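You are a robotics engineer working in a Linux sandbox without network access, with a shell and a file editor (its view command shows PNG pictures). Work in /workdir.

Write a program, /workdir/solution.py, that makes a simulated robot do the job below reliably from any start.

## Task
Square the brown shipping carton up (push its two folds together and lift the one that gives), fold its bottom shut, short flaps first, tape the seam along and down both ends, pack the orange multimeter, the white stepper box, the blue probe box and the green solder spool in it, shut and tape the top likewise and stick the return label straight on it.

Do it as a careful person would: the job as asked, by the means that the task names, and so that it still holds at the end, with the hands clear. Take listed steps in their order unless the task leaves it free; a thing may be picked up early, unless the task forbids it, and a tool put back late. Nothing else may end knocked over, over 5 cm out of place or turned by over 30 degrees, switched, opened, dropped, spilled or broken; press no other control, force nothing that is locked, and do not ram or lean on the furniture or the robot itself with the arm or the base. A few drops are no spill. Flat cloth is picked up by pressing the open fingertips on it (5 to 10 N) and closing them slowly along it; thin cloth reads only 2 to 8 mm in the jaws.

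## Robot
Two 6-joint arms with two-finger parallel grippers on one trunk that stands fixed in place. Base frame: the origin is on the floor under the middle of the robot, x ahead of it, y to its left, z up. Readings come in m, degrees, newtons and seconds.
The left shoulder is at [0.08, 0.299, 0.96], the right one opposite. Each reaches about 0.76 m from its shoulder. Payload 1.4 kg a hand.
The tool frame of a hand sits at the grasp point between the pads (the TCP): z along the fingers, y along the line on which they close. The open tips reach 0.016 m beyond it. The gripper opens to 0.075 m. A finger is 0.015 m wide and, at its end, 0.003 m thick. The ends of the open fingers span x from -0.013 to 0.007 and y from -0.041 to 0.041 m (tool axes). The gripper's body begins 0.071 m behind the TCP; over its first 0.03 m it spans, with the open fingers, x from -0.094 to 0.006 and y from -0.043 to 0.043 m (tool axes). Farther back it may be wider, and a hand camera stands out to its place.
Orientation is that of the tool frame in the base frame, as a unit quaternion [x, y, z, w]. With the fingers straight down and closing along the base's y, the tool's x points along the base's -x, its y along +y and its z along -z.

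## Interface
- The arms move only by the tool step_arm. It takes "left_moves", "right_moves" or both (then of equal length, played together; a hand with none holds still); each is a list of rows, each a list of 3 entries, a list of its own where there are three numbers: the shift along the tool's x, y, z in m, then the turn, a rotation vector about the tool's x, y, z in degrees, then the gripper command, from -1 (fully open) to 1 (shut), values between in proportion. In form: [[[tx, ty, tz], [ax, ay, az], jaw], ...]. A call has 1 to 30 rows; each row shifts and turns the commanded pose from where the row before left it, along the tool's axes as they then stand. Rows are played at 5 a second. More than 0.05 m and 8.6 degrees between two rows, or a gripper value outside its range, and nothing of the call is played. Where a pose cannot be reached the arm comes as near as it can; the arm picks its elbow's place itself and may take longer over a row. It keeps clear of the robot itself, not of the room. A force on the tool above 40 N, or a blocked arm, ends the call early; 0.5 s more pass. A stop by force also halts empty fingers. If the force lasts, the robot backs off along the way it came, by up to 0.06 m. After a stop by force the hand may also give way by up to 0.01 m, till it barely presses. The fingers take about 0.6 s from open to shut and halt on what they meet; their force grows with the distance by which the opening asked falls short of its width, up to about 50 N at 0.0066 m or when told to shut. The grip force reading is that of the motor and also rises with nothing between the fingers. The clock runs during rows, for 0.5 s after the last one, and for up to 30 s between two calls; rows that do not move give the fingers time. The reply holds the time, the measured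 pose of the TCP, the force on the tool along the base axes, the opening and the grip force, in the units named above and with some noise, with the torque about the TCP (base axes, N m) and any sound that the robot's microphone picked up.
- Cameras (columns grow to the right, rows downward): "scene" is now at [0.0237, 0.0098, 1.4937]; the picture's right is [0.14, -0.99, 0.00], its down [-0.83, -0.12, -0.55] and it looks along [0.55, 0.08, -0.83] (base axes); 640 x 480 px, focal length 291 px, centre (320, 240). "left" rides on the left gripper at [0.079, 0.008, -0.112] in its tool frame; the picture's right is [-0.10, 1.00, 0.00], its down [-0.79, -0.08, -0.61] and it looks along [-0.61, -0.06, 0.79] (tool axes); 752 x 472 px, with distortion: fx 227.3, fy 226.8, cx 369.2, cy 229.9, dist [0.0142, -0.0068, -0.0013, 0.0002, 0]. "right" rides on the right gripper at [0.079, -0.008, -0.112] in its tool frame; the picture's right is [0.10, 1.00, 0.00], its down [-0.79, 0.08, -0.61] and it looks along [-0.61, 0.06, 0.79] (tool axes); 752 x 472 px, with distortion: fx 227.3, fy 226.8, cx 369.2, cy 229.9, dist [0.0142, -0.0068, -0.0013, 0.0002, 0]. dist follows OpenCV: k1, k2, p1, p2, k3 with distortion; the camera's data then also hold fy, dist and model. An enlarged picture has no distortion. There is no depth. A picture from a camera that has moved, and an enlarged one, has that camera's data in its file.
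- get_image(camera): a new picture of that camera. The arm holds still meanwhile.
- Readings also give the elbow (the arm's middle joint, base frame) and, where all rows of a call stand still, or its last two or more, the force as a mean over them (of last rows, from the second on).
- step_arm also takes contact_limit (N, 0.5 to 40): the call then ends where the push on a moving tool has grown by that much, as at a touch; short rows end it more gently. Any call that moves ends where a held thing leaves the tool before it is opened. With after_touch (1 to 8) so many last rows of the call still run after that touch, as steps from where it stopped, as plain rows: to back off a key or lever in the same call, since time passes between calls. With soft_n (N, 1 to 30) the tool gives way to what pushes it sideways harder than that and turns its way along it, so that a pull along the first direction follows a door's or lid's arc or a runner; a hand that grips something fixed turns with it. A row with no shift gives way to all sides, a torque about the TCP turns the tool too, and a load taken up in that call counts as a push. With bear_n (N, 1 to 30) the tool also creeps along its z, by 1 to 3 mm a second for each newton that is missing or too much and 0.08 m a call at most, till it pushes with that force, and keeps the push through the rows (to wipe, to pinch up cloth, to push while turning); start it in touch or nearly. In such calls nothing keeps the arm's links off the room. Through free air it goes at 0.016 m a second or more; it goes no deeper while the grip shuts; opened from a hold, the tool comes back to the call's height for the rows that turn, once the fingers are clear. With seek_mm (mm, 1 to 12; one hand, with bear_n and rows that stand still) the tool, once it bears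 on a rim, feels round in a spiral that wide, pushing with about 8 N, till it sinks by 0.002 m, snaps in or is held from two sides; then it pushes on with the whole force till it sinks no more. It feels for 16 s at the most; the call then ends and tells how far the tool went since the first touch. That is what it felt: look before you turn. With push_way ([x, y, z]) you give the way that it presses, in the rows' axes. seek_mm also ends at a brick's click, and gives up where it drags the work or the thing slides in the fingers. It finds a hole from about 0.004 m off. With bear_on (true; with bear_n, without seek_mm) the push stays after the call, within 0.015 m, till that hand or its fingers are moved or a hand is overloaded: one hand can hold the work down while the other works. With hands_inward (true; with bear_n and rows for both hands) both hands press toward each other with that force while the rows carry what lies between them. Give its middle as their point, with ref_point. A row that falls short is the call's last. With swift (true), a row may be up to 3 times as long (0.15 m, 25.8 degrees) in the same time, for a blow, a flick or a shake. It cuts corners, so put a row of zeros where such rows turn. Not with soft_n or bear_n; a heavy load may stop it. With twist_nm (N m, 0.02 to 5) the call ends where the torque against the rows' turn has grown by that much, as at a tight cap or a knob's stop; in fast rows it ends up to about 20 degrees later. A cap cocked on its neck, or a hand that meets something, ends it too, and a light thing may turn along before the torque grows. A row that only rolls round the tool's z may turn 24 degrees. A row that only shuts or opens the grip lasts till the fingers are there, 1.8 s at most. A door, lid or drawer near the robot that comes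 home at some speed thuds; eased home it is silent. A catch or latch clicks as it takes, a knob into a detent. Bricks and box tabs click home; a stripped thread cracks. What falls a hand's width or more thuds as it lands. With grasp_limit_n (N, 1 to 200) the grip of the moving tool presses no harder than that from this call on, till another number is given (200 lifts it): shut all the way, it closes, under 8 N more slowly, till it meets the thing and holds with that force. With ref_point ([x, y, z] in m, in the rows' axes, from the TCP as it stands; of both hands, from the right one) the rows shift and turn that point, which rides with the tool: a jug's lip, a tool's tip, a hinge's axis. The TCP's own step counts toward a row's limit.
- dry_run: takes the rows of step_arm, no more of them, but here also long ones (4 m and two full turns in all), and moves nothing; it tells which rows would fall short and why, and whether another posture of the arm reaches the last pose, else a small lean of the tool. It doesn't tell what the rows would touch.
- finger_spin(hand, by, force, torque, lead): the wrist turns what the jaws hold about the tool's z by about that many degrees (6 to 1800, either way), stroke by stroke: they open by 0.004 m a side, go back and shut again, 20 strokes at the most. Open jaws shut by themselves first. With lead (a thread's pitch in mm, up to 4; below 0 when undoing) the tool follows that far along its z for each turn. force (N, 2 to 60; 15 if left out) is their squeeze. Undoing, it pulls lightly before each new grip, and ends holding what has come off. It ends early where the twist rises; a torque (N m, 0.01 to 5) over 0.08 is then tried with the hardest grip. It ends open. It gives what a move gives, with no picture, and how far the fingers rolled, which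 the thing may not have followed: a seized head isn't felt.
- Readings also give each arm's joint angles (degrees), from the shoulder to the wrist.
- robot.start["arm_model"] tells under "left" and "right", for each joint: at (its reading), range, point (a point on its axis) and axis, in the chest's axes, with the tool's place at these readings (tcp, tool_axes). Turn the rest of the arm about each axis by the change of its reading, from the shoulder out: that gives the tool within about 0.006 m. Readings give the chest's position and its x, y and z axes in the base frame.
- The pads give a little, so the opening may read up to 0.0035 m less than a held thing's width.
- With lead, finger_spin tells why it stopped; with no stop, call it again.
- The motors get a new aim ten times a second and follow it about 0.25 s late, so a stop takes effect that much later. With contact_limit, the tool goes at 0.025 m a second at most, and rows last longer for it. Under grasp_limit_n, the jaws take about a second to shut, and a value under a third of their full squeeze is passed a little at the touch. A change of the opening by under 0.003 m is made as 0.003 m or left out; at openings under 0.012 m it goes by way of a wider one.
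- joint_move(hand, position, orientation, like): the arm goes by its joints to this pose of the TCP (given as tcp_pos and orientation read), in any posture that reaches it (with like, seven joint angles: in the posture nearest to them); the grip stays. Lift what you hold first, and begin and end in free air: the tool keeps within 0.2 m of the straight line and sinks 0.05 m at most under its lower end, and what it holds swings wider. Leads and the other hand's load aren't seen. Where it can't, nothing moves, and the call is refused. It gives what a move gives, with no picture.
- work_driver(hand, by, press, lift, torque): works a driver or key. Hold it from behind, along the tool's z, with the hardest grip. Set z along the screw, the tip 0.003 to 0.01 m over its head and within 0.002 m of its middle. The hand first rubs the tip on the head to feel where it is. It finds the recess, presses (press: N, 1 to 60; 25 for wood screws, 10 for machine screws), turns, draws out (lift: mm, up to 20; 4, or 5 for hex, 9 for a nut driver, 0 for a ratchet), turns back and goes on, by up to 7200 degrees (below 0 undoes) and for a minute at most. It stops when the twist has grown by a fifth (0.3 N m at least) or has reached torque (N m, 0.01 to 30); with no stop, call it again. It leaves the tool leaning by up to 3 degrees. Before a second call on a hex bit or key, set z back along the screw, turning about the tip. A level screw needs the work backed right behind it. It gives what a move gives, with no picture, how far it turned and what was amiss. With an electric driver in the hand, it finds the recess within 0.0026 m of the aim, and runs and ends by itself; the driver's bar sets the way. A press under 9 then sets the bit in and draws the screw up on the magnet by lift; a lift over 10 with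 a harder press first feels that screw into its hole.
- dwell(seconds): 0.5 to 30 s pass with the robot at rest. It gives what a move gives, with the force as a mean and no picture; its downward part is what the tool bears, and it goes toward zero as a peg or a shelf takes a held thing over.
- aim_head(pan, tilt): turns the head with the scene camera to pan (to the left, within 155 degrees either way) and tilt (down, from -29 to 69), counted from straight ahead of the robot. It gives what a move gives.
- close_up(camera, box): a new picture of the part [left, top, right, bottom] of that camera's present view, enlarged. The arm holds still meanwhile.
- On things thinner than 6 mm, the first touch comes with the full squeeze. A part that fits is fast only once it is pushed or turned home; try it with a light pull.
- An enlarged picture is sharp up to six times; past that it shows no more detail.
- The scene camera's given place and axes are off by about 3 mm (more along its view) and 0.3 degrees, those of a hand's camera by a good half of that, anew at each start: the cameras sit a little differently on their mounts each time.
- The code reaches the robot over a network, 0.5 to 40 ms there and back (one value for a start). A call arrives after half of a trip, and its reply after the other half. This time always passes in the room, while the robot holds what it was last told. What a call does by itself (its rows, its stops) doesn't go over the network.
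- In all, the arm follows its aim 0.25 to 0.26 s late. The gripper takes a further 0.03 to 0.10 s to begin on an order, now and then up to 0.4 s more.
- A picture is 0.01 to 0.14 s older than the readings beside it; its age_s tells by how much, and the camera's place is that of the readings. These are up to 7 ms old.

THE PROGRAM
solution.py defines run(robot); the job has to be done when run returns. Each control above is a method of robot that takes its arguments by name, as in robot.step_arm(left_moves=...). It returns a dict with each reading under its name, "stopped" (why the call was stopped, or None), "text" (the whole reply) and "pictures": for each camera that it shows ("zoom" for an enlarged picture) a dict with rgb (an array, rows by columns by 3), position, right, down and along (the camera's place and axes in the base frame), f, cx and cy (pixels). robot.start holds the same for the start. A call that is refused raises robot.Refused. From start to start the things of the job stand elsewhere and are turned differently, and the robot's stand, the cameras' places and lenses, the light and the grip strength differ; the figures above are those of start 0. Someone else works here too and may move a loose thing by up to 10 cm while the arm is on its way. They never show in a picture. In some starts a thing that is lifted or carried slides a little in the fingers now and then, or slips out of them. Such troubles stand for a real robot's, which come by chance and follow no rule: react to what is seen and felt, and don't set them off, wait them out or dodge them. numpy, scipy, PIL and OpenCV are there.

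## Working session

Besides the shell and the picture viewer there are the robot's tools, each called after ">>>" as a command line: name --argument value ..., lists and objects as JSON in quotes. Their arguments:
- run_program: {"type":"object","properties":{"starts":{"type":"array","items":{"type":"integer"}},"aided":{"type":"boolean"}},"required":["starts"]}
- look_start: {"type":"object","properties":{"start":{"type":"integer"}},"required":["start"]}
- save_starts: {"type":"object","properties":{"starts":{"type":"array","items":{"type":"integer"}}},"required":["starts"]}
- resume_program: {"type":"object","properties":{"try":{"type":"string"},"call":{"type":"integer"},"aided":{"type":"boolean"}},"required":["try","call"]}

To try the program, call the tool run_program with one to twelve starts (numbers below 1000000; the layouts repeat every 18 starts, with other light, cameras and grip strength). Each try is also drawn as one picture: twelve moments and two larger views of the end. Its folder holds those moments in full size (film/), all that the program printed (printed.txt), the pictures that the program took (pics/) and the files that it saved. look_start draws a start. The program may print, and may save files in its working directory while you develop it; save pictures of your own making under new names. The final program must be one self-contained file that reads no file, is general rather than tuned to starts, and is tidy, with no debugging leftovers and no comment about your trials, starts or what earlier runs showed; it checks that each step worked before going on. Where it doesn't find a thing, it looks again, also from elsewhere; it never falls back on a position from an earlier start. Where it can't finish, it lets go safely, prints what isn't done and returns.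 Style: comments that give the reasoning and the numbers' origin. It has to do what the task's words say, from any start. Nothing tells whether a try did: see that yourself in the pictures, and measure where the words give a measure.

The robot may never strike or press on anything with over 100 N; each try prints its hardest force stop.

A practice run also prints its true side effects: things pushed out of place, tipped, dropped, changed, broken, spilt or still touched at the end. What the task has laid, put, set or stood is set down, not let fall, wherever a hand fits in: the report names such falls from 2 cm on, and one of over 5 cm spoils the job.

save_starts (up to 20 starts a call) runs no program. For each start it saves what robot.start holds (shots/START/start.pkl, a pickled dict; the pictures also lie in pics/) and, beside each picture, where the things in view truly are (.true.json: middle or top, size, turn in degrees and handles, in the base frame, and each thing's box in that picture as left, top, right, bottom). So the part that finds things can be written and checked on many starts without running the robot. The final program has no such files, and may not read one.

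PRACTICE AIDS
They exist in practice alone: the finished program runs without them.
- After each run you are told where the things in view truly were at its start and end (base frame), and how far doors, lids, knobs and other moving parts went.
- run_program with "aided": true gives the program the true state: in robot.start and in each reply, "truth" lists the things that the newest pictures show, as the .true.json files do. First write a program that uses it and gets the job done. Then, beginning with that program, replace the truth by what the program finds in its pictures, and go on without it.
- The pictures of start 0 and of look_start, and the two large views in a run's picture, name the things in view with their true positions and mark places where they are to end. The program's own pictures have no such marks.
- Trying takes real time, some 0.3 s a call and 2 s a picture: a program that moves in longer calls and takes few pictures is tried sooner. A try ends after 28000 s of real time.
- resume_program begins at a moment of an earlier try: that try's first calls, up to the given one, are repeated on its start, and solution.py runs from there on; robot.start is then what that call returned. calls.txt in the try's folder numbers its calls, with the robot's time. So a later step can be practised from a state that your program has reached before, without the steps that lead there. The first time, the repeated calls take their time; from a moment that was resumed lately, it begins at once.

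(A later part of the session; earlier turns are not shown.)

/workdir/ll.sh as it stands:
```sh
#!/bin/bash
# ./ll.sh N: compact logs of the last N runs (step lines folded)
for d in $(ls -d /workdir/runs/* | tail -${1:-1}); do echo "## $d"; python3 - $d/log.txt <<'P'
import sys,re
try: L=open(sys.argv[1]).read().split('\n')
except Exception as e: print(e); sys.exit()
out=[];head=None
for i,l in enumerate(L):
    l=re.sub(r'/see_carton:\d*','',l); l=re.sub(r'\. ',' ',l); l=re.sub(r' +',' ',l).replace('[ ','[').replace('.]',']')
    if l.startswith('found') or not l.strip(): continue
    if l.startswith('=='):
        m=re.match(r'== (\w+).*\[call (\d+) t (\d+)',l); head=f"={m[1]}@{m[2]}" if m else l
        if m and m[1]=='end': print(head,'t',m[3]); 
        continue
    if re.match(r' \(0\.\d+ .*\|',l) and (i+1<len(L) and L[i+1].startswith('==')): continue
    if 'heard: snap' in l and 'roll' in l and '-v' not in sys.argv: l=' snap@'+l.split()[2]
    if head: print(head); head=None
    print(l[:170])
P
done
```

```bash
cd /workdir && cat src/shape.py
```

```text
from find import *


def note(rig, **changes):
    """Tell the world model what has just been done to the carton."""
    rig.world["carton"] = replace(rig.world["carton"], **changes)
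    return rig.world["carton"]


def work_place(rig, ahead, left, yaw):
    return dict(x=rig.place[0] + ahead, y=rig.place[1] + left, yaw=yaw)


def taping_place(rig):
    """The seam points at the right arm's wrist here, so that the gun can follow it with its handle upright."""
    return work_place(rig, 0, 0, 55.0)


def tumble_place(rig):
    """Where the carton is turned over: far enough out for level hands, short of the leaflet."""
    return dict(x=min(0.5, rig.world["leaflet"].x - 0.1), y=-0.02, yaw=0.0)


def between(box, place, share):
    return replace(box, **{key: getattr(box, key) + share * (value - getattr(box, key)) for key, value in place.items()})


def middle(box):
    return box.T @ pose(-WALL / 2 * UP)


def tumbled(box, pitch, depth, lift):
    """The middle of a carton that is pitched forwards and would, without the lift, just touch the table."""
    low = depth * abs(np.cos(np.radians(pitch))) + (HALF_W + CARD / 2) * abs(np.sin(np.radians(pitch)))
    return pose((box.x, box.y, TABLE + low + lift), rot(UP, box.yaw) @ rot(LEFT, pitch))


def hover(rig, plan):
    """Bring the hands to the poses and openings that plan(carton) gives. The carton may be moved meanwhile."""
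    for _ in range(4):
        poses = plan(rig.world["carton"])
        for hand, (T, width) in poses.items():
            rig.arm[hand].push_at = TIP
            travel(rig, hand, T, jaw_for(width))
        if not carton_moved(rig):
            return rig.world["carton"]
        park(rig, *poses)
        see_carton(rig)
    raise Failed("the carton does not stay in its place")


def pinch(rig, hand, grasp, back, opening=0.04):
    """Take a flap between the jaws at grasp(carton), coming in against back (in the carton's axes)."""
    box = hover(rig, lambda box: {hand: (shifted(grasp(box), box.way(*back)), opening)})
    rig.reach({hand: grasp(box)}, speed=0.015)
    need(0.0012 < rig.shut(hand) < 0.006, "the %s hand has missed its flap" % hand)
    return box


def let_go(rig, hand, back, opening=0.03):
    rig.press({hand: NO_PUSH}, 2)
    rig.open(hand, opening)
    draw_back(rig, hand, back, speed=0.02)


def lift_off(rig, hand, back):
    start = rig.goal(hand)
    rig.move({hand: [shifted(start, 0.003 * UP)] * 2}, push={hand: NO_PUSH})
    rig.move({hand: shifted(start, back)})


def slide(rig, hand, place):
    """Take the carton, held by a flap, across the table; 3 mm of lift keep its edges from catching."""
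    box = rig.world["carton"]
    own = inv(box.T) @ rig.goal(hand)
    path = [between(box, place, share).T @ own for share in np.linspace(0, 1, 7)]
    rig.press({hand: NO_PUSH}, 2)
    rig.move({hand: [shifted(T, 0.003 * UP) for T in path] + path[-1:]}, speed=0.008, turn=3)
    rig.settle(hand)
    note(rig, **place)
    return see_carton(rig)


# Squaring. The left fingertips stand on the table against the left fold; the upper tip of the slightly open right
# hand goes into the groove of the right fold, which is the one that can rise.
PRY_OPENING = 0.013
SQUARE_ENOUGH = 22  # degrees of skew that the short flaps take out as they are folded in
FOLD_TIP = {"left": vec(0.005, -0.003, 0.016), "right": vec(0.005, PRY_OPENING / 2 + 0.003, 0.016)}


def seat(box):
    """A frame on the table under the middle of the wall that the carton lies on."""
    return pose((box.x, box.y, TABLE), rot(UP, box.yaw)) @ pose(-HALF_W * np.sin(np.radians(box.skew)) * LEFT)


def at_fold(S, hand, style, y, z):
    along, lean, tilt = style
    R = S[:3, :3] @ rot(AHEAD, -SIDE[hand] * lean) @ rot(LEFT, -tilt) @ axes(-UP, -AHEAD)
    return pose(apply(S, (along, y, z)) - R @ FOLD_TIP[hand], R)


def fold_arc(angle):
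    """Where the right fingertip is (across, up) when the right wall has risen by this angle."""
    return vec(-0.108 - 0.15 * np.cos(np.radians(angle)), 0.0035 + 0.15 * np.sin(np.radians(angle)))


def fold_start(box, hand):
    """Where the fingertip meets its fold (across, up)."""
    return vec(0.106, 0.003) if hand == "left" else vec(-0.2615, 0.0095) if box.skew == FLAT else fold_arc(90 + box.skew)


def room_to_make(rig, box):
    """The creases spring back by some 55 degrees, so they are bent as far past square. To have room for that, the
    carton first goes this far to the right, to the end of the patch that it lay on."""
    x, y, _ = apply(seat(box), HALF_W * np.sin(np.radians(56)) * LEFT)
    return 0.0 if box.skew != FLAT and apart(replace(box, x=x, y=y, skew=56.0), on_top(rig.world, "carton")) > 0.01 else 0.11


def fold_ways(rig, box, hand):
    """The hand's ways to work at its fold: the place along the fold, its outward lean and its forward tilt."""
    shift = vec(room_to_make(rig, box), 0)
    stations = [fold_start(box, hand) + (0.015 * SIDE[hand], 0)] + {
        "left": [vec(0.1, 0.003), vec(0.1, 0.015) - shift],
        "right": [fold_arc(max(45, 90 + box.skew)), fold_arc(90), fold_arc(90) - shift, fold_arc(146) - shift]}[hand]
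    return [(200 * abs(along) + 0.4 * abs(lean - 30) + 0.1 * abs(tilt - 30), hand, [at_fold(seat(box), hand, (along, lean, tilt), *p) for p in stations], (along, lean, tilt))
            for along, lean, tilt in product((0, -0.02), (30, 23), (30, 20, 40, 48))]


def fold_styles(rig, box):
    styles = {hand: best_way(rig, fold_ways(rig, box, hand), PRY_OPENING, skip=("carton", "table")) for hand in HANDS}
    need(all(styles.values()), "there is no room at the carton's folds")
    return styles


def flat_place(rig):
    """Where the flat carton is best squared: straight, in the middle of the arms' reach, with room beside both folds."""
    box, others = rig.world["carton"], on_top(rig.world, "carton")
    tightest = min(0.006, apart(box, others))
    # The hands keep their poses relative to the carton wherever it lies.
    hands = [[(cost, moved_balls(inv(seat(box)) @ poses[0], hand_balls(hand, PRY_OPENING))) for cost, _, poses, _ in fold_ways(rig, box, hand)] for hand in HANDS]
    best = (np.inf, None)
    places = [(150 * abs(x - 0.48) + 40 * abs(y - 0.04) + 0.3 * abs(yaw), dict(x=x, y=y, yaw=yaw))
              for x, y, yaw in product(np.arange(0.42, 0.5, 0.015), np.arange(-0.07, 0.16, 0.0125), (0, -8, 8, -15, 15))]
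    for cost, place in sorted(places, key=lambda pair: pair[0]):
        moved = replace(box, **place)
        cost += 1000 * max(0, 0.02 - apart(moved, others))
        for ways in hands:
            if cost < best[0]:
                cost += min(extra + 1000 * max(0, 0.01 - clearance(moved_balls(seat(moved), balls), others)) for extra, balls in ways)
        if cost < best[0]:
            cost += 3000 * max(0, tightest - min(apart(between(box, place, share), others) for share in (0.15, 0.3, 0.6)))
            best = min(best, (cost, place), key=lambda pair: pair[0])
    return best[1]


def drag_flat(rig):
    """Pull the flat carton into place under the edges of the open pads, which grip it better than the table does."""
    def fingers(box, hand, lean, tilt, z=0.0):
        frame = pose((box.x, box.y, TABLE + 3 * CARD + z), rot(UP, box.yaw))
        return leaning(frame @ pose(R=rot(UP, 90)), apply(frame, (-0.02, 0.03 * SIDE[hand], 0)), lean, SIDE[hand] * tilt, own=vec(0.004, 0, 0.016))

    for _ in range(3):
        box, place = rig.world["carton"], flat_place(rig)
        if same_place(box, replace(box, **place), 0.012):
            break
        ways = [(0.2 * abs(lean - 25) + 0.5 * tilt, hand, [fingers(b, hand, lean, tilt) for b in (box, replace(box, **place))], (hand, lean, tilt))
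                for hand, lean, tilt in product(HANDS, (15, 25, 35), (0,))]
        style = best_way(rig, ways, MAX_OPENING, skip=("carton", "table"))
        need(style, "no hand reaches the flat carton")
        hand = style[0]
        box = hover(rig, lambda box: {hand: (fingers(box, *style, 0.05), MAX_OPENING)})
        rig.reach({hand: fingers(box, *style, 0.012)})
        rig.move({hand: [fingers(box, *style)] * 3}, speed=0.005, push={hand: -6 * UP})
        # Friction takes some 3 N, by which the soft arm would fall short.
        shift = vec(place["x"] - box.x, place["y"] - box.y, 0)
        pull = 3 * shift / max(0.02, np.linalg.norm(shift)) - 6 * UP
        rig.move({hand: [fingers(between(box, place, share), *style) for share in (0.1, 0.4, 0.7, 1, 1)]}, speed=0.008, turn=3, push={hand: [pull] * 5})
        rig.press({hand: -2 * UP})
        lift_off(rig, hand, 0.05 * UP)
        note(rig, **place)
        park(rig, hand)
        see_carton(rig, "skew", otherwise=box)


def square_up(rig):
    box = see_carton(rig, "skew")
    if abs(box.skew) < SQUARE_ENOUGH:
        return
    if box.skew == FLAT:
        drag_flat(rig)

    def tips(box, style, out, up):
        return {h: at_fold(seat(box), h, style[h], *(fold_start(box, h) + (SIDE[h] * out, up))) for h in HANDS}

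    def squeeze(force, left_down, right_down):
        return {"left": S[:3, :3] @ vec(0, -force, -left_down), "right": S[:3, :3] @ vec(0, force, -right_down)}

    box = hover(rig, lambda box: {h: (T, PRY_OPENING * (h == "right")) for h, T in tips(box, fold_styles(rig, box), 0.016, 0.05).items()})
    S, style, risen = seat(box), fold_styles(rig, box), 90 + box.skew
    for hand in HANDS:
        rig.arm[hand].push_at = FOLD_TIP[hand]
    rig.reach(tips(box, style, 0.015, 0.015), speed=0.015)
    rig.reach(tips(box, style, 0.015, 0.005))
    rig.move({h: [T] * 3 for h, T in tips(box, style, 0.014, 0).items()}, push=squeeze(0, 2, 2), may_stop=True)
    seated = tips(box, style, 0, 0)
    rig.move(seated, speed=0.003, push=squeeze(3, 2, 2), may_stop=True)
    # The fingertip snaps into the groove at about 5 N, which may set off a force stop. The flat creases then hold
    # until the squeeze is some 15 N with the fold lifted by a centimetre.
    for force, lift in ((5, 0), (6.5, 0), (8, 0), (8, 1), (11, 1), (13, 1), (15, 1), (17, 1), (19, 1)):
        if apply(inv(S) @ rig.at("right"), FOLD_TIP["right"])[2] < 0.022:
            rig.move({"left": [seated["left"]] * 4, "right": [shifted(seated["right"], 0.012 * lift * UP)] * 4}, push=squeeze(force, 6, 2 - 2 * lift), may_stop=True)
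    # The squeeze has shifted the carton a little: the left fingertips tell where its fold is now.
    S = S @ pose((apply(inv(S) @ rig.at("left"), FOLD_TIP["left"])[1] - 0.1015) * LEFT)

    def swing_wall(angles, forces, left=None, bear=0.0, down=0.0):
        # The push leads from the rising fold to the anchored one, so that the carton is neither lifted nor dragged.
        leads = [force * unit((0, 0.22 + 0.15 * np.cos(a), -0.15 * np.sin(a))) for a, force in zip(np.radians(angles), forces)]
        paths = {"right": [at_fold(S, "right", style["right"], *fold_arc(a)) for a in angles]}
        if left is not None:
            paths["left"] = [at_fold(S, "left", style["left"], *left)] * len(angles)
        rig.move(paths, speed=0.008, push={"right": [S[:3, :3] @ lead - down * UP for lead in leads],
                                           "left": [S[:3, :3] @ vec(0, -0.7 * lead[1], -bear) for lead in leads]})

    for angles in ((12, 12, 20, 20, 30), (45, 60, 75, 90, 90)):
        angles = np.maximum(angles, risen)
        swing_wall(angles, np.interp(angles, (12, 20, 30, 45, 60, 75), (16, 13, 9, 7, 5, 4)), (0.1005, 0.003), bear=6)
        note(rig, skew=angles[-1] - 90.0)
        note(rig, **dict(zip("xy", apply(S, HALF_W * np.sin(np.radians(angles[-1] - 90)) * LEFT))))
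        need(see_carton(rig, "skew").skew + 90 > angles[-1] - 15, "the carton has not opened")
    swing_wall([90] * 2, [3] * 2, (0.1035, 0.003))
    swing_wall([90] * 2, [3] * 2, (0.1025, 0.015))
    S = S @ pose(-room_to_make(rig, box) * LEFT)
    swing_wall([90] * 2, [3] * 2, (0.1005, 0.015))
    swing_wall([92] * 2, [2] * 2, down=5)
    rig.move({"left": [at_fold(S, "left", style["left"], *p) for p in ((0.12, 0.035), (0.2, 0.14), (0.24, 0.2))]}, push={"left": NO_PUSH})
    swing_wall((105, 120, 135, 146, 146, 146), [2] * 6, down=5)
    swing_wall((130, 115, 100), [0] * 3)
    # From about square on the fingertip rises off the fold, so that it does not draw the wall back with it.
    rig.move({"right": [at_fold(S, "right", style["right"], *(fold_arc(angle) + (0, lift))) for angle, lift in ((88, 0.008), (75, 0.025), (70, 0.07))]}, speed=0.008)
    note(rig, x=S[0, 3], y=S[1, 3], skew=-6.0)
    park(rig, *HANDS)
    need(abs(see_carton(rig, "skew").skew) < SQUARE_ENOUGH, "the carton has not stayed square")


def raising(box, place, hand, lean, pitch):
    """The grasp on the upper long flap of the lying carton, and the path that stands it up with that end on top.
    The hand comes pitched down a little; as its jaws shut, the carton tips by as much on its far edge."""
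    def own(pitch):
        return inv(middle(box)) @ leaning(box.T, box.on_flap("far", 0, 0.045, 0, SIDE[hand] * (lean - 25) / 1000), SIDE[hand] * lean, pitch, 90 - 90 * SIDE[hand])

    depth = WALL / 2 + (CARD / 2 if box.under else FLAP)
    edge = apply(middle(box), (-HALF_W - CARD / 2, 0, -depth))
    x, y, _ = edge + rot(box.way(y=1), pitch) @ (middle(box)[:3, 3] - edge)
    path = [tumbled(between(replace(box, x=x, y=y), place, min(1, 1.3 * share)), (pitch - 90) * (1 - share), depth,
                    0.025 * abs(np.sin(np.pi * share)) ** 0.6) @ own(0) for share in np.linspace(0, 1, 9)]
    grasp = shifted(middle(box) @ own(pitch), -0.003 * UP)
    return [shifted(grasp, box.way(0.012, 0.03 * SIDE[hand], 0.04)), grasp] + path


def stand_up(rig):
    box = see_carton(rig, "skew", otherwise=replace(rig.world["carton"], lying=False))
    if not box.lying:
        return
    place = work_place(rig, -0.015, 0.03, 0.0)
    ways = [(abs(pitch - 15) + 0.1 * abs(lean - 40), hand, raising(box, place, hand, lean, pitch), (hand, lean, pitch))
            for hand, lean, pitch in product(HANDS, (25, 35, 45, 55, 62), (10, 15, 20, 25))]
    way = best_way(rig, ways, 0.05, skip=("carton",))
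    need(way, "no hand can raise the carton where it lies")
    hand = way[0]
    box = pinch(rig, hand, lambda box: raising(box, place, *way)[1], (0.012, 0.03 * SIDE[hand], 0.04), 0.05)
    rig.move({hand: raising(box, place, *way)[2:]}, speed=0.01, turn=4)
    rig.settle(hand)
    let_go(rig, hand, note(rig, lying=False, **place).way(0, 0.02 * SIDE[hand], 0.06))
    park(rig, hand)
    need(not see_carton(rig, "skew", otherwise=replace(box, **place)).lying, "the carton has not stood up")


def clasp(rig, spot, pitches, places):
    """Squeeze the carton with 8 N at a spot (x, z from its middle) of both end walls, and take its middle through the
    places(carton). Each open hand, pitched by the first of the pitches that suits it, straddles an edge, so that it
    bears with its outer pad, which grips where the backs of the fingers would slide."""
    pads = {hand: vec(-0.0015, SIDE[hand] * MAX_OPENING / 2, 0.016) for hand in HANDS}

    def own(hand, pitch, out):
        R = rot(LEFT, pitch) @ rot(UP, -SIDE[hand] * 36) @ axes(AHEAD, -UP)
        return pose(vec(spot[0], 0, spot[1]) + rot(LEFT, pitch) @ vec(-0.4 * out, SIDE[hand] * (HALF_L + CARD / 2 + out), 0) - R @ pads[hand], R)

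    def both(C, out):
        return {hand: C @ own(hand, pitch[hand], out) for hand in HANDS}

    pitch = {hand: best_way(rig, [(cost, hand, [C @ own(hand, angle, 0) for C in places(rig.world["carton"])], angle) for cost, angle in enumerate(pitches)],
                            MAX_OPENING, skip=("carton",)) for hand in HANDS}
    need(all(pitch.values()), "the hands cannot clasp the carton")
    box = hover(rig, lambda box: {h: (shifted(T, 0.06 * UP), MAX_OPENING) for h, T in both(middle(box), 0.03).items()})
    path = places(box)
    for hand in HANDS:
        rig.arm[hand].push_at = pads[hand]
    rig.reach({h: [T, both(middle(box), 0.012)[h]] for h, T in both(middle(box), 0.025).items()}, speed=0.02)
    rig.move(both(middle(box), 0), speed=0.004)
    rig.press({h: -SIDE[h] * box.way(y=8) for h in HANDS}, 4)
    rig.move({h: [both(C, 0)[h] for C in path] for h in HANDS}, speed=0.008, turn=3, push={h: [-SIDE[h] * 8 * C[:3, 1] for C in path] for h in HANDS})
    rig.press(dict.fromkeys(HANDS, NO_PUSH), 4)
    rig.move(both(path[-1], 0.025), speed=0.008)
    rig.move({h: shifted(T, 0.08 * UP) for h, T in both(path[-1], 0.035).items()})


def swivel(rig, place):
    """Turn the shut carton on the table, and then shift it."""
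    def places(box):
        turned = [replace(box, yaw=yaw) for yaw in np.linspace(box.yaw, place["yaw"], 6)]
        return [middle(b) for b in turned + [replace(box, **place)]]

    clasp(rig, (0.024 - HALF_W, 0.022), (60, 40, 30, 22), places)
    note(rig, **place)
    park(rig, *HANDS)
    return see_carton(rig)


def in_taping_place(rig, within):
    return same_place(rig.world["carton"], Carton(**taping_place(rig)), within, 300 * within)


def bring_back(rig, within):
    """Put a carton that has no upright flap to be held by back in its place, should it have been moved."""
    see_carton(rig, "far", "near")
    if not in_taping_place(rig, within):
        swivel(rig, taping_place(rig))
        need(in_taping_place(rig, within), "the carton is not back in its place")


def tip_over(rig):
    """Lay the carton, taped end up, on its far side. Held near its near side, it swings up to 30 degrees ahead of the
    hands, so these turn by only 65 degrees and then let it down flat."""
    def tipped(box):
        return Carton(box.x - 0.04, box.y, box.yaw, -box.skew, lying=True, under=90)

    def places(box):
        steps = [(pitch, 0.02) for pitch in (0, 10, 20, 30, 45, 55, 65)] + [(65, 0), (65, -0.038)]
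        return [tumbled(replace(box, x=box.x - 0.02 * pitch / 65), pitch, WALL / 2 + FLAP, lift) for pitch, lift in steps]

    box = rig.world["carton"]
    if box.lying or (box := see_carton(rig, otherwise=tipped(box))).lying:
        return
    if not same_place(box, replace(box, **tumble_place(rig)), 0.03):
        need(abs(swivel(rig, tumble_place(rig)).yaw) < 12, "the carton has not turned")
    clasp(rig, (0.03 - HALF_W, -0.005), (15, 20, 25), places)
    box = rig.world["carton"]
    rig.world["carton"] = tipped(box)
    park(rig, *HANDS)
    need(see_carton(rig, otherwise=box).lying, "the carton has not tipped over")
```

```bash
cd /workdir && ls runs | tail -8 && cat lc.sh && cut -c1-260 runs/139*/log.txt | tail -40; ls runs/139*/
```

```text
137_start50
138_start39
138_start40
138_start41
138_start42
138_start43
138_start44
139_start39
#!/bin/bash
cd /workdir; ./ll.sh $1 | grep -v "^ snap@" | grep -v "^ label\|^ gun \|degrees off" | sed 's/stopped in row [0-9]* //; s/ (the readings.*//; s/; the commanded.*//; s/the force on the tool passed its limit/force/' | awk '/^=/{printf "%s ", $0; next} {print}' | cut -c1-190
== 5 crease the bottom's long flaps [call 301 t 609]
(0.452 -0.030 55.9) sk-3.0 f30 n-0
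f0 323 l:[56. 36. 62.] m[-1. -0.  0.] F[ 3. -9.  2.] r:[-75.   4.  38.] m[1. 1. 3.] F[-1.  1.  6.] lead 11 [0.421, -0.086, 0.862] y-35 t90 LB=83 BB=32 LW=89 RB=87 
f45 325 l:[33. 34. 52.] m[-1. -2.  3.] F[2. 0. 5.] r:[-76.   3.  37.] m[-0. -0.  2.] F[-8.  3.  2.] lead 27 [0.42, -0.087, 0.862] y-35 t90 LB=85 BB=46 LW=88 RB=88 
f60 327 l:[ 9. 39. 34.] m[-12.   3.  -2.] F[2. 0. 7.] r:[-74.   4.  37.] m[1. 1. 2.] F[-6.  2.  3.] lead 37 [0.42, -0.087, 0.862] y-35 t90 LB=88 BB=68 LW=88 
f75 329 l:[ 9. 43.  8.] m[ -7.   7. -13.] F[2. 1. 8.] r:[-74.   3.  37.] m[1. 0. 2.] F[ 0. -1.  7.] lead 38 [0.421, -0.087, 0.861] y-35 t90 LB=85 BB=35 LW=88 RB=88 
f90 331 l:[12. 43.  6.] m[-3.  7.  2.] F[-1.  4. 16.] r:[-74.   3.  37.] m[1. 0. 2.] F[-3.  2.  3.] lead 55 [0.421, -0.087, 0.861] y-35 t90 LB=85 BB=33 LW=88 RB=88 
f90 333 l:[11. 42.  6.] m[-3.  6.  2.] F[-2.  4. 15.] r:[-74.   3.  37.] m[1. 0. 2.] F[-2.  2.  3.] lead 55 [0.421, -0.087, 0.861] y-35 t90 LB=85 BB=33 LW=88 RB=88 
n15 346 l:[13. 40. 10.] m[-2.  4.  6.] F[ 5.  6. 20.] r:[-52.   1.  72.] m[14. -3. 12.] F[-11.   5.  -1.] lead 26 [0.426, -0.089, 0.873] y-34 t95 fB=14 LB=87 BB=35 LW=88 BT=-8 RB=88 
n30 348 l:[14. 40.  9.] m[-1.  4.  5.] F[ 7.  4. 18.] r:[-34.   1.  70.] m[16. -3. 13.] F[-13.   5.  -1.] lead 25 [0.427, -0.089, 0.876] y-34 t95 fB=27 LB=88 BB=36 LW=88 BT=-9 RB=88 
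n60 350 l:[17. 39.  9.] m[3. 3. 5.] F[ 2.  9. 18.] r:[-14.  -0.  47.] m[11. -4. 11.] F[-5. -0.  8.] lead 31 [0.429, -0.087, 0.871] y-34 t94 fB=52 LB=88 BB=34 LW=88 BT=-4 RB=88 
n90 352 l:[19. 38.  9.] m[4. 2. 5.] F[ 0. 10. 20.] r:[-6. -0. 17.] m[13. -4. 12.] F[-0. -2.  9.] lead 51 [0.431, -0.085, 0.861] y-34 t90 fB=77 LB=89 BB=30 LW=88 BT=4 RB=88 
  STOPPED call 354 shut_long_flaps:1750 stopped in row 5 (left hand): the held thing left the tool; the commanded pose is now the measured one
  >> mishap: stopped in row 5 (left hand): the held thing left the tool; the commanded pose is now the measured one
    at mishap [354] l: p[0.445 0.056 0.918] miss[0. 0. 0.] F[ 2. -0.  2.] w0.0639 r: p[ 0.41  -0.093  0.996] miss[ 1.1 -0.5  2.6] F[-0.  1.  0.] w0.0
     [0.424, -0.08, 0.861] y-39 t90 fB=36 LB=86 BB=26 LW=89 RB=85 
calls.txt
ck_5.pkl
film
film.png
log.txt
pics
printed.txt
s_0323_f0.json
s_0323_f0.png
s_0325_f45.json
s_0325_f45.png
s_0327_f60.json
s_0327_f60.png
s_0329_f75.json
s_0329_f75.png
s_0331_f90.json
s_0331_f90.png
s_0333_f90.json
s_0333_f90.png
s_0346_n15.json
s_0346_n15.png
s_0348_n30.json
s_0348_n30.png
s_0350_n60.json
s_0350_n60.png
s_0352_n90.json
s_0352_n90.png
s_0355_mishap.json
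s_0355_mishap.png
s_0356_mishap_left.json
s_0356_mishap_left.png
s_0357_mishap_right.json
s_0357_mishap_right.png
solution.py
```

```bash
cd /workdir && cat src/sight.py && sed -n 1,205p src/find.py
```

```text
from calib import *


def grown(mask, pixels):
    return cv2.dilate(mask.astype(np.uint8), cv2.getStructuringElement(cv2.MORPH_ELLIPSE, (2 * pixels + 1,) * 2)) > 0


def closed(image, pixels):
    return cv2.morphologyEx(image.astype(np.float32), cv2.MORPH_CLOSE, np.ones((2 * pixels + 1,) * 2, np.uint8))


def outline(cam, points):
    return cv2.convexHull(np.round(16 * np.clip(cam.project(points), -5000, 5000)).astype(np.int32))


def painted(cam, marks):
    mask = np.zeros(cam.rgb.shape[:2], np.uint8)
    for block, value in marks:
        cv2.fillConvexPoly(mask, outline(cam, block.corners), value, cv2.LINE_8, 4)
    return mask > 0


def drawn(cam, thing):
    """Where the thing shows its colour; the slots between the carton's flaps are filled in."""
    mask = painted(cam, thing.marks())
    return closed(mask, 7) > 0 if thing.colour == "card" else mask


def in_view(rig, cam, loads=True):
    """The pixels that no arm, and nothing in a hand, hides."""
    mask = np.ones(cam.rgb.shape[:2], np.uint8)
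    for hand in HANDS:
        T, width, load = rig.at(hand), rig.width(hand), rig.arm[hand].load
        balls = arm_balls(hand, T, hand_balls(hand, width))
        depth = apply(inv(cam.T), balls[:, :3])[:, 2]
        shown = (depth > 0.1) & (np.linalg.norm(cam.T[:3, 3] - T[:3, 3]) > 0.15)
        for centre, radius in zip(cam.project(balls[shown, :3]), (cam.K[0, 0] * (balls[:, 3] + 0.012) / depth)[shown]):
            cv2.circle(mask, tuple(np.round(centre).astype(int).tolist()), int(radius), 0, -1)
        fingers = [[(x + grow, side * (width / 2 + out), z + abs(grow)) for x, z, thick in FINGER for out in (-0.002, thick + 0.003) for grow in (-0.002, 0.002)] for side in (1, -1)]
        plate = list(product((-0.096, 0.008), (-0.046, 0.046), (-0.066, -0.09)))
        for part in fingers + [plate] + [load[:, :3]] * bool(loads and len(load)):
            if apply(inv(cam.T) @ T, part)[:, 2].min() > 0.01:
                cv2.fillConvexPoly(mask, outline(cam, apply(T, part)), 0, cv2.LINE_8, 4)
    return mask > 0


def look_at(rig, point, half):
    """An enlarged head-camera picture that reaches about half metres above and below the point."""
    cam = rig.overview
    height, width = cam.rgb.shape[:2]
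    reach = min(height / 2, cam.K[0, 0] * half / apply(inv(cam.T), point)[2]) * vec(width / height, 1)
    centre = np.clip(cam.project(point), reach, vec(width, height) - reach)
    return rig.look("scene", np.r_[centre - reach, centre + reach])


def carried_over(image, source, cam):
    """An image of one camera as another one in the same place sees it."""
    H = cam.K @ cam.T[:3, :3].T @ source.T[:3, :3] @ np.linalg.inv(source.K)
    return cv2.warpPerspective(image.astype(np.float32), H, cam.rgb.shape[1::-1])


def top_view(cam, centre, half, scale):
    """The picture as if the camera looked straight down, scale metres to a pixel at centre: a thing then keeps its
    size and shape wherever it lies. half is the reach along x and y."""
    view = copy(cam)
    view.level = centre[2]
    view.T = pose(cam.T[:3, 3], np.column_stack([-LEFT, -AHEAD, -UP]))
    view.K = np.diag([(cam.T[2, 3] - centre[2]) / scale] * 2 + [1.0])
    size = np.round(2 * np.broadcast_to(half, 2)[::-1] / scale).astype(int)
    view.K[:2, 2] = size / 2 - view.project(centre)
    view.rgb = np.empty((size[1], size[0], 3))
    view.rgb = carried_over(cam.rgb, cam, view)
    return view


def tint(rig, cam, colour, scale):
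    """How much of the colour each pixel has: about 0 for the bare table and 1 for a thing of that colour."""
    red, green, blue = np.moveaxis(cv2.GaussianBlur(cam.rgb.astype(np.float32), (0, 0), 1.0) / rig.grey.astype(np.float32), -1, 0)
    total = red + green + blue + 0.15
    if colour == "white":
        return closed(np.minimum(np.minimum(red, green), blue), max(2, round(0.003 / scale))) - 1
    if colour == "foot":
        # The leaflet may stand in shade, but it always is about half again as light as the table just before it.
        rows = round(0.006 / scale)
        return np.clip(2.5 * np.log(np.roll(blue + 0.05, rows, 0) / np.roll(blue + 0.05, -rows, 0)), 0, 1)
    if colour == "card":
        # The card's dark cut edges have no colour of their own.
        card = red - blue > 0.125 * total
        return closed(card | (grown(card, 10) & (total < 0.72 * closed(total, 5))), 7)
    return np.clip({"orange": (red - blue) / 0.45, "blue": (blue - red) / 0.3, "green": (green - np.maximum(red, blue)) / 0.15}[colour] / total, 0, 1.2)


def search(view, tinted, known, guess, yaws, allowed):
    """The place and turn at which the thing's picture correlates best with the known pixels of a top view.
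    allowed(x, y) tells where its frame may be."""
    anchor = np.round(view.project((guess.x, guess.y, view.level))).astype(int)
    pixels = np.dstack(np.meshgrid(*map(np.arange, tinted.shape[::-1])))
    shifts = view.at_height(pixels, view.level) - view.at_height(anchor, view.level)
    possible = allowed(guess.x + shifts[..., 0], guess.y + shifts[..., 1])
    weight = known.astype(np.float32)
    best = (-np.inf, guess)
    for yaw in yaws:
        shape = drawn(view, replace(guess, yaw=yaw))
        # The thing itself and a rim round it, a fifth as wide as it is.
        around = grown(closed(shape, 25) > 0, int(np.clip(0.2 * np.sqrt(shape.sum()), 5, 12)))
        around[anchor[1], anchor[0]] = True
        left, top, width, height = cv2.boundingRect(around.astype(np.uint8))

        def summed(image, kernel):
            kernel = kernel[top:top + height, left:left + width].astype(np.float32)
            return cv2.filter2D(image, -1, kernel, anchor=(int(anchor[0] - left), int(anchor[1] - top)), borderType=cv2.BORDER_CONSTANT)

        count = summed(weight, around) + 1
        share, mean = summed(weight, shape) / count, summed(weight * tinted, around) / count
        # The small constants keep a faint pattern, or a few pixels of one, from scoring well.
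        spread = np.maximum(summed(weight * tinted ** 2, around) / count - mean ** 2, 0) + 0.02
        score = (summed(weight * tinted, shape) / count - share * mean) / np.sqrt(spread * (np.abs(share * (1 - share)) + 0.01))
        score = np.where(possible, score * np.abs(count / around.sum()) ** 0.3, -1)
        at = np.unravel_index(score.argmax(), score.shape)
        if score[at] > best[0]:
            best = (score[at], replace(guess, x=guess.x + shifts[at][0], y=guess.y + shifts[at][1], yaw=float(yaw)))
    return best[1]


def fit(cam, seen, known, guess, steps, blurs):
    """Change the guess's fields (by about their steps at a time) until its picture covers the seen pixels."""
    size = (seen.shape[1] // 2, seen.shape[0] // 2)

    def soft(mask, blur):
        return cv2.GaussianBlur(cv2.resize((mask * known).astype(np.float32), size, interpolation=cv2.INTER_AREA), (0, 0), blur / 2).ravel()

    def model(x):
        return replace(guess, **{name: getattr(guess, name) + step * value for (name, step), value in zip(steps.items(), x)})

    x = np.zeros(len(steps))
    for blur in blurs:
        target = soft(seen, blur)
        for _ in range(6):
            present = soft(drawn(cam, model(x)), blur)
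            slope = np.array([soft(drawn(cam, model(x + e)), blur) - present for e in np.eye(len(x))])
            normal = slope @ slope.T
            change = np.linalg.solve(normal + (0.002 * normal.max() + 1e-6) * np.eye(len(x)), slope @ (target - present))
            x += np.clip(change, -blur, blur)
            if np.abs(change).max() < 0.03 * blur:
                break
    return model(x)


def rims(shape, band):
    """The pixels about band inside an outline, and those as far outside."""
    depth = cv2.distanceTransform(np.uint8(shape), cv2.DIST_L2, 3) - cv2.distanceTransform(np.uint8(~shape), cv2.DIST_L2, 3)
    return [np.abs(depth - side * band) < band / 2 for side in (1, -1)]


def agreement(shape, seen, known, band):
    """The share of the inner rim that is seen, less that of the outer rim; 0 if most of the outline is hidden."""
    inside, outside = rims(shape, band)
    if min((inside & known).sum() / (inside.sum() + 1), (outside & known).sum() / (outside.sum() + 1)) < 0.25:
        return 0.0
    return float(seen[inside & known].mean() - seen[outside & known].mean())


def refine(cam, tinted, known, guess, steps, reach, band=3):
    """Fit a thing that lies within reach pixels of the guess. Gives it with the agreement of its outline."""
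    shape = drawn(cam, guess)
    known = known & grown(shape, reach)
    inside, outside = [tinted[part & known] for part in (shape, ~shape)]
    if min(len(inside), len(outside)) < 100 or np.median(inside) - np.median(outside) < 0.2:
        return guess, 0.0
    seen = tinted > (np.median(inside) + np.median(outside)) / 2
    thing = fit(cam, seen, known, guess, steps, (0.6 * reach, 0.3 * reach, 2))
    return thing, agreement(drawn(cam, thing), seen, known, band)
from sight import *

# Someone may move a thing by 0.1 m.
MOVED_BY = 0.125
# An outline that is rightly fitted agrees to 0.7 or more, a wrong one to 0.3 or less.
GOOD_MATCH = 0.55


def hidden_by_others(rig, view, name):
    return painted(view, [(block, 1) for thing in ("carton", "gun") if thing != name and thing in rig.world for block in rig.world[thing].blocks()])


def spot(rig, cam, name, guess, half, allowed, turn=180):
    """Look for a thing in a picture, within half (along x and y) of the guess and turned by up to turn from it.
    Gives it with the agreement of its outline."""
    free = in_view(rig, cam)

    def prepared(thing, half, scale):
        top = max(block.corners[:, 2].max() for block, _ in thing.marks())
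        view = top_view(cam, (thing.x, thing.y, min(top, TABLE + FEEDER_HEIGHT)), half, scale)
        known = carried_over(free, cam, view) > 0.99
        return view, tint(rig, view, thing.colour, scale), ~grown(~known | hidden_by_others(rig, view, name), 3)

    reach = 0.02 + max(np.linalg.norm(block.corners[:, :2] - (guess.x, guess.y), axis=1).max() for block, _ in guess.marks())
    turn = min(turn, guess.turns / 2)
    thing = search(*prepared(guess, np.add(half, reach), 0.002), guess, guess.yaw + np.unique(np.linspace(-turn, turn, 1 + 2 * max(6, int(turn / 9)))), allowed)
    steps = dict(x=0.002, y=0.002, yaw=1.5 * bool(thing.turns))
    return refine(*prepared(thing, reach, 0.0008), thing, steps, 14, 6 if thing.colour == "card" else 3)


def near(thing):
    return lambda x, y: np.hypot(x - thing.x, y - thing.y) < MOVED_BY


def on_table(rig, x, y, margin=0.0):
    return (x > rig.table_edge + margin) & (x < 0.8) & (y > rig.table_sides[0] + margin) & (y < rig.table_sides[1] - margin)


def same_place(a, b, within=0.012, turn=6):
    return np.hypot(a.x - b.x, a.y - b.y) < within and abs(a.yaw - b.yaw) < turn


def survey_table(rig):
    """The table's colour and its edges, from the head camera's whole view."""
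    view = top_view(rig.overview, (0.45, 0, TABLE), (0.3, 0.75), 0.002)
    x, y = [view.at_height(np.outer(np.arange(count), way), TABLE)[:, axis] for axis, count, way in ((0, len(view.rgb), (0, 1)), (1, view.rgb.shape[1], (1, 0)))]
    # The bluer half of what lies before the robot is nearly all table.
    pixels = view.rgb[(x > 0.38) & (x < 0.62)][:, np.abs(y - 0.04) < 0.42].reshape(-1, 3)
    blueness = pixels[:, 2] / (pixels.sum(1) + 1)
    rig.grey = np.median(pixels[blueness > np.median(blueness)], axis=0)
    light = np.minimum((view.rgb / rig.grey).min(-1), 0.7)
    # The floor before the table is dark, and so are the gaps between it and the benches on either side.
    across = np.median(light[:, np.abs(y) < 0.4], axis=1)
    rig.table_edge = x[3:-3][np.argmax((across[:-6] - across[6:]) * (x[3:-3] < 0.45))]
    along = np.percentile(light[(x > rig.table_edge + 0.02) & (x < rig.table_edge + 0.35)], 75, axis=0)[None]
    gap = (closed(along, 8) - along)[0]
    rig.table_sides = [y[np.argmax(gap * (np.abs(side * y - 0.48) < 0.16))] for side in (-1, 1)]
    # The benches hold other work, up to 0.075 m high and from 0.03 m beyond the table.
    benches = [Block("bench", pose((0.7, edge + side * 0.23, TABLE)), (0.8, 0.4, 0.15)) for side, edge in zip((-1, 1), rig.table_sides)]
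    rig.world.update(table=Fixed(Block("table", pose((0.7, 0, TABLE - 0.05)), (0.9, 3.0, 0.1))), benches=Fixed(*benches),
                     trunk=Fixed(Block("arms' plate", pose((0, 0, 0.8)), (0.33, 0.76, 0.19))))


def see_again(rig, name, cam=None):
    """Look for a thing round where it was. Tells whether it is there."""
    guess = rig.world[name]
    cam = cam or look_at(rig, guess.T[:3, 3], 0.26 if name == "gun" else 0.18)
    thing, agrees = spot(rig, cam, name, guess, MOVED_BY, near(guess), 45 if name in ("gun", "feeder") else 180)
    if agrees > GOOD_MATCH:
        rig.world[name] = thing
    return agrees > GOOD_MATCH


def views_of_table(rig):
    """Pictures of the whole table, each with the point that it looks at: from the head, then from the hands."""
    for y in (0.36, -0.34, 0.02):
        yield vec(0.5, y, TABLE), look_at(rig, vec(0.48, y, TABLE), 0.28)
    for hand, y in product(HANDS, (0.36, 0.12)):
        T = tool((0.32, SIDE[hand] * y, 1.02), (0.35, 0, -1))
        if rig.arm[hand].held is None and best_way(rig, [(0, hand, [T], True)], MAX_OPENING):
            travel(rig, hand, T, OPEN)
            yield vec(0.5, SIDE[hand] * y, TABLE), rig.look(hand)
            park(rig, hand)


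def find_anywhere(rig, name, guess, allowed, turn=180):
    best = (GOOD_MATCH, None)
    for count, (centre, cam) in enumerate(views_of_table(rig)):
        thing, agrees = spot(rig, cam, name, replace(guess, x=centre[0], y=centre[1]), 0.27, allowed, turn)
        best = max(best, (agrees, thing), key=lambda pair: pair[0])
        if best[1] and count >= 2:
            park(rig, *HANDS)
            rig.world[name] = best[1]
            return best[1]
    raise Failed("the %s is not to be seen" % name)


def find(rig, name):
    """A loose thing's place from the head camera: where it was last, or else anywhere on the table."""
    if name not in rig.world or not see_again(rig, name):
        park(rig, *HANDS)
        rig.world.pop(name, None)
        guess = Item(0, 0, 0, name, ITEMS[name]) if name in ITEMS else {"gun": Gun, "feeder": Feeder}[name](0, 0, 0)
        find_anywhere(rig, name, guess, lambda x, y: on_table(rig, x, y, -0.02))
    return rig.world[name]


def look_round(rig):
    """Bring the places of the loose things up to date, as far as they are in view."""
    for side in (1, -1):
        names = [name for name in (*ITEMS, "gun", "feeder") if name in rig.world and side * rig.world[name].y > 0]
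        if names:
            cam = look_at(rig, vec(0.48, side * 0.35, TABLE), 0.28)
            for name in names:
                see_again(rig, name, cam)


def come_over(rig, hand, name, above, width):
    """Bring the open hand to the pose above(thing) and look again from there, since the thing may have been moved."""
    rig.arm[hand].push_at, unseen = TIP, None
    for _ in range(4):
        thing = rig.world[name]
        travel(rig, hand, above(thing), jaw_for(width))
        rig.settle(hand)
        # The hand's camera sees the label at too flat an angle to measure it well.
        if name == "feeder" and see_again(rig, name) or see_again(rig, name, rig.look(hand)):
            if same_place(thing, rig.world[name]):
                return rig.world[name]
        elif unseen and same_place(thing, unseen):
            return thing
        else:
            unseen = thing
            park(rig, hand)
            find(rig, name)
    raise Failed("the %s does not stay in its place" % name)


def go_down_on(rig, hand, name, choose, grasp, width):
    """Bring the open hand down to grasp(thing, how), where how is choose(thing). Gives the thing and how."""
    def above(thing):
        chosen.append(choose(thing))
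        return backed(grasp(thing, chosen[-1]), 0.06)

    chosen = []
    for _ in range(3):
        thing = come_over(rig, hand, name, above, width)
        T = grasp(thing, chosen[-1])
        # The thing may be moved even now, and the fingers may then land on it.
        rig.move({hand: [backed(T, 0.03)] + [backed(T, 0.004)] * 3}, speed=0.012)
        if rig.miss(hand)[2] < 0.008:
            rig.reach({hand: T})
            # From so near, the gun shows only its handle, which tells little about a shift along it.
            if not see_again(rig, name, rig.look(hand)) or same_place(thing, rig.world[name], 0.025 if name == "gun" else 0.012):
                return thing, chosen[-1]
        rig.move({hand: backed(T, 0.06)})
    raise Failed("the %s does not stay in its place" % name)


def carton_picture(rig, box, half):
    """A picture round the carton, its card pixels, and those pixels that can tell anything about it."""
    cam = look_at(rig, box.T[:3, 3] - box.way(z=WALL / 2), half)
    alike = [(block, 1) for name in ("gun", "multimeter") if name in rig.world for block in rig.world[name].blocks()]
    known = in_view(rig, cam) & ~grown(painted(cam, alike), 6) & (carried_over(rig.drawings, rig.overview, cam) < 0.3)
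    return cam, tint(rig, cam, "card", None) > 0, known


def fit_carton(picture, guess, loose=(), widely=False):
    cam, seen, known = picture
    if widely:
        view = top_view(cam, guess.T[:3, 3], 0.36, 0.0025)
        guess = search(view, carried_over(seen, cam, view), carried_over(known, cam, view) > 0.99, guess, guess.yaw + np.arange(-30, 31, 10), near(guess))
    box = fit(cam, seen, known, guess, dict(x=0.002, y=0.002, yaw=1.0) | dict.fromkeys(loose, 2.0), (16, 8, 4, 2))
    agrees = agreement(drawn(cam, box), seen, known, 5)
    # A wall that has risen by a little looks like a flat one with a shadow beside it.
    if "skew" in loose and box.skew < FLAT + 14:
        box = fit_carton(picture, replace(box, skew=FLAT))[1]
    return agrees, box


def see_carton(rig, *loose, otherwise=None):
    """Measure the carton's place and the named other fields; it may be lying as otherwise says instead."""
    guesses = [rig.world["carton"]] + [otherwise] * bool(otherwise)
    for widely, enough in ((False, 0.8), (True, 0.7), (True, 0.55)):
        picture = carton_picture(rig, guesses[0], 0.3 if widely else 0.19)
        agrees, box = max((fit_carton(picture, guess, loose, wide) for guess in guesses for wide in {False, widely}), key=lambda pair: pair[0])
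        if agrees > enough:
            rig.world["carton"] = fit_carton(carton_picture(rig, box, 0.19), box, loose)[1] if widely else box
            return rig.world["carton"]
        if widely:
            park(rig, *[hand for hand in HANDS if rig.is_free(hand)])
    raise Failed("the carton is not to be seen as it should be")


def carton_moved(rig):
    """With hands hovering over it, only a clearly better fit elsewhere counts."""
    box = rig.world["carton"]
    picture = cam, seen, known = carton_picture(rig, box, 0.26)
    agrees = agreement(drawn(cam, box), seen, known, 5)
    if agrees > 0.65:
        return False
    better, moved = fit_carton(picture, box, widely=True)
    if better < max(0.65, agrees + 0.2) or same_place(box, moved, 0.008):
        return False
    rig.world["carton"] = moved
    return True
```

```bash
cd /workdir && cat tr4.py | head -30; for f in ts1.py ts2.py ts3.py; do echo "--- $f"; cat $f | cut -c1-220; done; cat src/body.py | sed -n 1,72p
```

```text
from tl7 import *
from builtins import print
def cks(k):
    out={}
    for f in sorted(glob.glob(f'runs/1[1-9]?_*/ck_{k}.pkl')):
        s=int(f.split('start')[1].split('/')[0]); out[s%18]=f
    return sorted(out.items())
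def get(f):
    rig=Unpk(open(f,'rb')).load()['rig']
    for a in rig.arm.values(): a.__dict__.setdefault('adrift',False)
    return rig
if __name__=='__main__':
  for lay,f in cks(1):
    rig=get(f); note(rig,skew=FLAT); p=flat_place(rig); box=note(rig,**p)
    try:
        st=fold_styles(rig,box); g=[]
        for h in HANDS:
            w=[w for w in fold_ways(box,h) if w[3]==st[h]][0]; room=Room(rig,h,PRY_OPENING,("carton","table")); g.append(round(1000*min(room.gap(T) for T in w[2])))
        print(lay,brief(box)[:22],st['left'],st['right'],g,end=' | ')
    except Failed as e: print(lay,e)
--- ts1.py
from tr4 import *
for lay,f in cks(2):
    rig=get(f); box=rig.world['carton']
    place = work_place(rig, -0.015, 0.03, 0.0)
    ways = [(abs(pitch - 15) + 0.1 * abs(lean - 40), hand, raising(box, place, hand, lean, pitch), (hand, lean, pitch))
            for hand, lean, pitch in product(HANDS, (25, 35, 45, 55, 62), (10, 15, 20, 25))]
    way = best_way(rig, ways, 0.05, skip=("carton",)); h=way[0]; P=raising(box,place,*way); arm=rig.arm[h]
    E=shifted(P[-1], replace(box,lying=False,**place).way(0, 0.02 * SIDE[h], 0.06))
    print(lay,f[5:16],way,[round(arm.margin(T)) for T in P[::2]+[E]], solve_joints(h,pose(-arm.base)@E)[0].round(), (1000*arm.base).round(), arm.zero.round(1))
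--- ts2.py
from tr4 import *
rigs=[(lay,get(f)) for lay,f in cks(5)]
inner_tip = vec(0, -0.039, 0.016)
for al,ll,ar,lr in ((0.03,45,0,-4),(0.045,45,0,-4),(0.03,52,0,-4),(0.04,50,0,-4),(0.03,45,-0.015,-4),(0.03,45,0,-10),(0.03,45,0,-15),(0.035,48,0,-10)):
  G=[];ML=[];MR=[]
  for lay,rig in rigs:
    b0=Carton(**work_place(rig, -0.015, -0.01, 10.0)); box=note(rig,**taping_place(rig))
    def left_finger(box, angle, off=0.004):
        reach = np.interp(angle, (30, 60, 90), (0.064, 0.066, 0.062))
        return leaning(box.T, box.on_flap("far", angle, reach, off, al), ll, np.interp(angle, (0, 90), (10, 25)), 0, inner_tip)
    Rf=lambda box: leaning(box.T, box.on_flap("near", 0, 0.035,0,ar), lr, 0, 180)
    R=Rf(box)
    def gap(L,read):
        B=[]
        for h,T,w in (('left',L,0.075),('right',R,0.0)):
            if read: T=links(h,rig.arm[h].joints_for(T))[-1]
            B.append(arm_balls(h,T,hand_balls(h,w)))
        return round(1000*(cdist(B[0][:,:3],B[1][:,:3])-B[0][:,3:]-B[1][:,3]).min())
    G.append(min(gap(left_finger(box,a),1) for a in (30,45,60)))
    ML.append(min(rig.arm['left'].margin(T) for T in (shifted(left_finger(box,30,0.03),0.04*UP),left_finger(box,30),left_finger(box,90))))
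    MR.append([rig.arm['right'].margin(T) for T in (R,shifted(R,0.07*UP),Rf(b0),shifted(Rf(b0),0.06*UP))])
  print(al,ll,ar,lr,'gap',sorted(G)[:3],'L',np.sort(ML)[:3].round(),'R',np.min(MR,0).round(),np.median(MR,0).round())
--- ts3.py
from tr4 import *
for lay,f in cks(3):
    rig=get(f); g=gun_rest(rig); arm=rig.arm['right']
    note(rig,**taping_place(rig),far=45,near=45,left=90,right=90,skew=0); room=Room(rig,'right',GUN_OPENING,('gun','table'))
    B=arm_balls('right',g.T@WORK_GRASP,room.own); d=sorted((b.distance(B).min(),b.name,int(b.distance(B).argmin())-len(room.own)) for b in room.blocks)[0]
    print(lay,brief(g),[round(arm.margin(g.T@G)) for G in (CARRY_GRASP,WORK_GRASP)],round(1000*d[0]),d[1:],round(1000*apart(g,on_top(rig.world,'gun'))),end=' | ')
from rig import *

# One finger's outline in the tool frame, measured in side views of the hand: x, z and the thickness there.
FINGER = np.array([(0.005, 0.016, 0.003), (-0.008, 0.016, 0.003), (-0.03, -0.008, 0.008), (-0.06, -0.04, 0.018), (-0.095, -0.056, 0.022),
                   (-0.095, -0.071, 0.022), (0.005, -0.071, 0.022), (0.005, -0.053, 0.022), (0.005, -0.005, 0.007), (0.005, 0.016, 0.003)])


def beads(points, radius, gap):
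    """Balls (x, y, z, radius) strung along a line of points."""
    points = np.asarray(points, float)
    centres = np.vstack([np.linspace(a, b, 2 + int(np.linalg.norm(b - a) / gap)) for a, b in zip(points, points[1:])])
    return np.column_stack([centres, np.full(len(centres), radius)])


@cache
def hand_balls(hand, width):
    """The gripper as balls in the tool frame: fingers, plate, motor and camera."""
    parts = []
    for side in (1, -1):
        for out in (0, 1):
            parts.append(beads([(x, side * (width / 2 + out * thick), z) for x, z, thick in FINGER], 0.0, 0.012))
    parts.append(beads([(-0.087, -0.036, -0.079), (-0.002, -0.036, -0.079), (-0.002, 0.036, -0.079), (-0.087, 0.036, -0.079), (-0.087, -0.036, -0.079)], 0.008, 0.012))
    parts.append(beads([(-0.044, 0, -0.1), (-0.044, 0, -0.175)], 0.033, 0.02))
    parts.append(beads([(-0.07, 0, -0.098), (-0.082, 0, -0.098)], 0.018, 0.02))
    parts.append(beads([(-0.01, 0, -0.124), (0.07, 0.008 * SIDE[hand], -0.124)], 0.005, 0.012))
    parts.append([(0.081, 0.008 * SIDE[hand], -0.121, 0.016)])
    return np.vstack(parts)


def moved_balls(T, balls):
    return np.column_stack([apply(T, balls[:, :3]), balls[:, 3]])


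def arm_balls(hand, T, own):
    """The whole arm as balls in the base frame, with the tool, whose own balls are given, at T."""
    frames = links(hand, solve_joints(hand, T)[0])
    wrist_motor = apply(frames[3], [(WRIST_LINK, 0, 0.04), (WRIST_LINK, 0, 0.07)])
    elbow, wrist = frames[2][:3, 3], frames[3][:3, 3]
    return np.vstack([moved_balls(T, own), beads(wrist_motor, 0.031, 0.03), beads([apply(frames[2], (0.04, 0, FOREARM_RISE)), wrist], 0.04, 0.03),
                      beads([frames[1][:3, 3], elbow], 0.045, 0.04)])


class Block:
    """A box, its upright edges rounded if need be (as far as to a cylinder)."""

    def __init__(self, name, T, size, rounding=0.0):
        self.name, self.T, self.half, self.rounding = name, T, np.asarray(size, float) / 2, rounding
        reach = np.abs(T[:3, :3]) @ self.half
        self.low, self.high = T[:3, 3] - reach, T[:3, 3] + reach

    @cached_property
    def corners(self):
        turn = np.radians(np.arange(0, 360, 15) + 7.5) if self.rounding else np.radians((45, 135, 225, 315))
        round_ = np.column_stack([np.cos(turn), np.sin(turn)])
        flat = np.sign(round_) * (self.half[:2] - self.rounding) + self.rounding * round_
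        return apply(self.T, np.column_stack([np.tile(flat, (2, 1)), np.repeat((-self.half[2], self.half[2]), len(flat))]))

    def balls(self, T):
        """Its upright edges, as balls in the frame T."""
        return np.column_stack([apply(inv(T), self.corners), np.zeros(len(self.corners))])

    def distance(self, balls):
        d = np.abs(apply(inv(self.T), balls[:, :3])) - self.half
        flat = d[:, :2] + self.rounding
        d = np.column_stack([np.linalg.norm(np.maximum(flat, 0), axis=1) + np.minimum(flat.max(1), 0) - self.rounding, d[:, 2]])
        return np.linalg.norm(np.maximum(d, 0), axis=1) + np.minimum(d.max(1), 0) - balls[:, 3]


def clearance(balls, blocks, far=0.06):
    """The least gap between the balls and the blocks; gaps beyond far all count as that."""
    low, high = (balls[:, :3] - balls[:, 3:]).min(0) - far, (balls[:, :3] + balls[:, 3:]).max(0) + far
    return min([far] + [block.distance(balls).min() for block in blocks if (block.high > low).all() and (block.low < high).all()])
```

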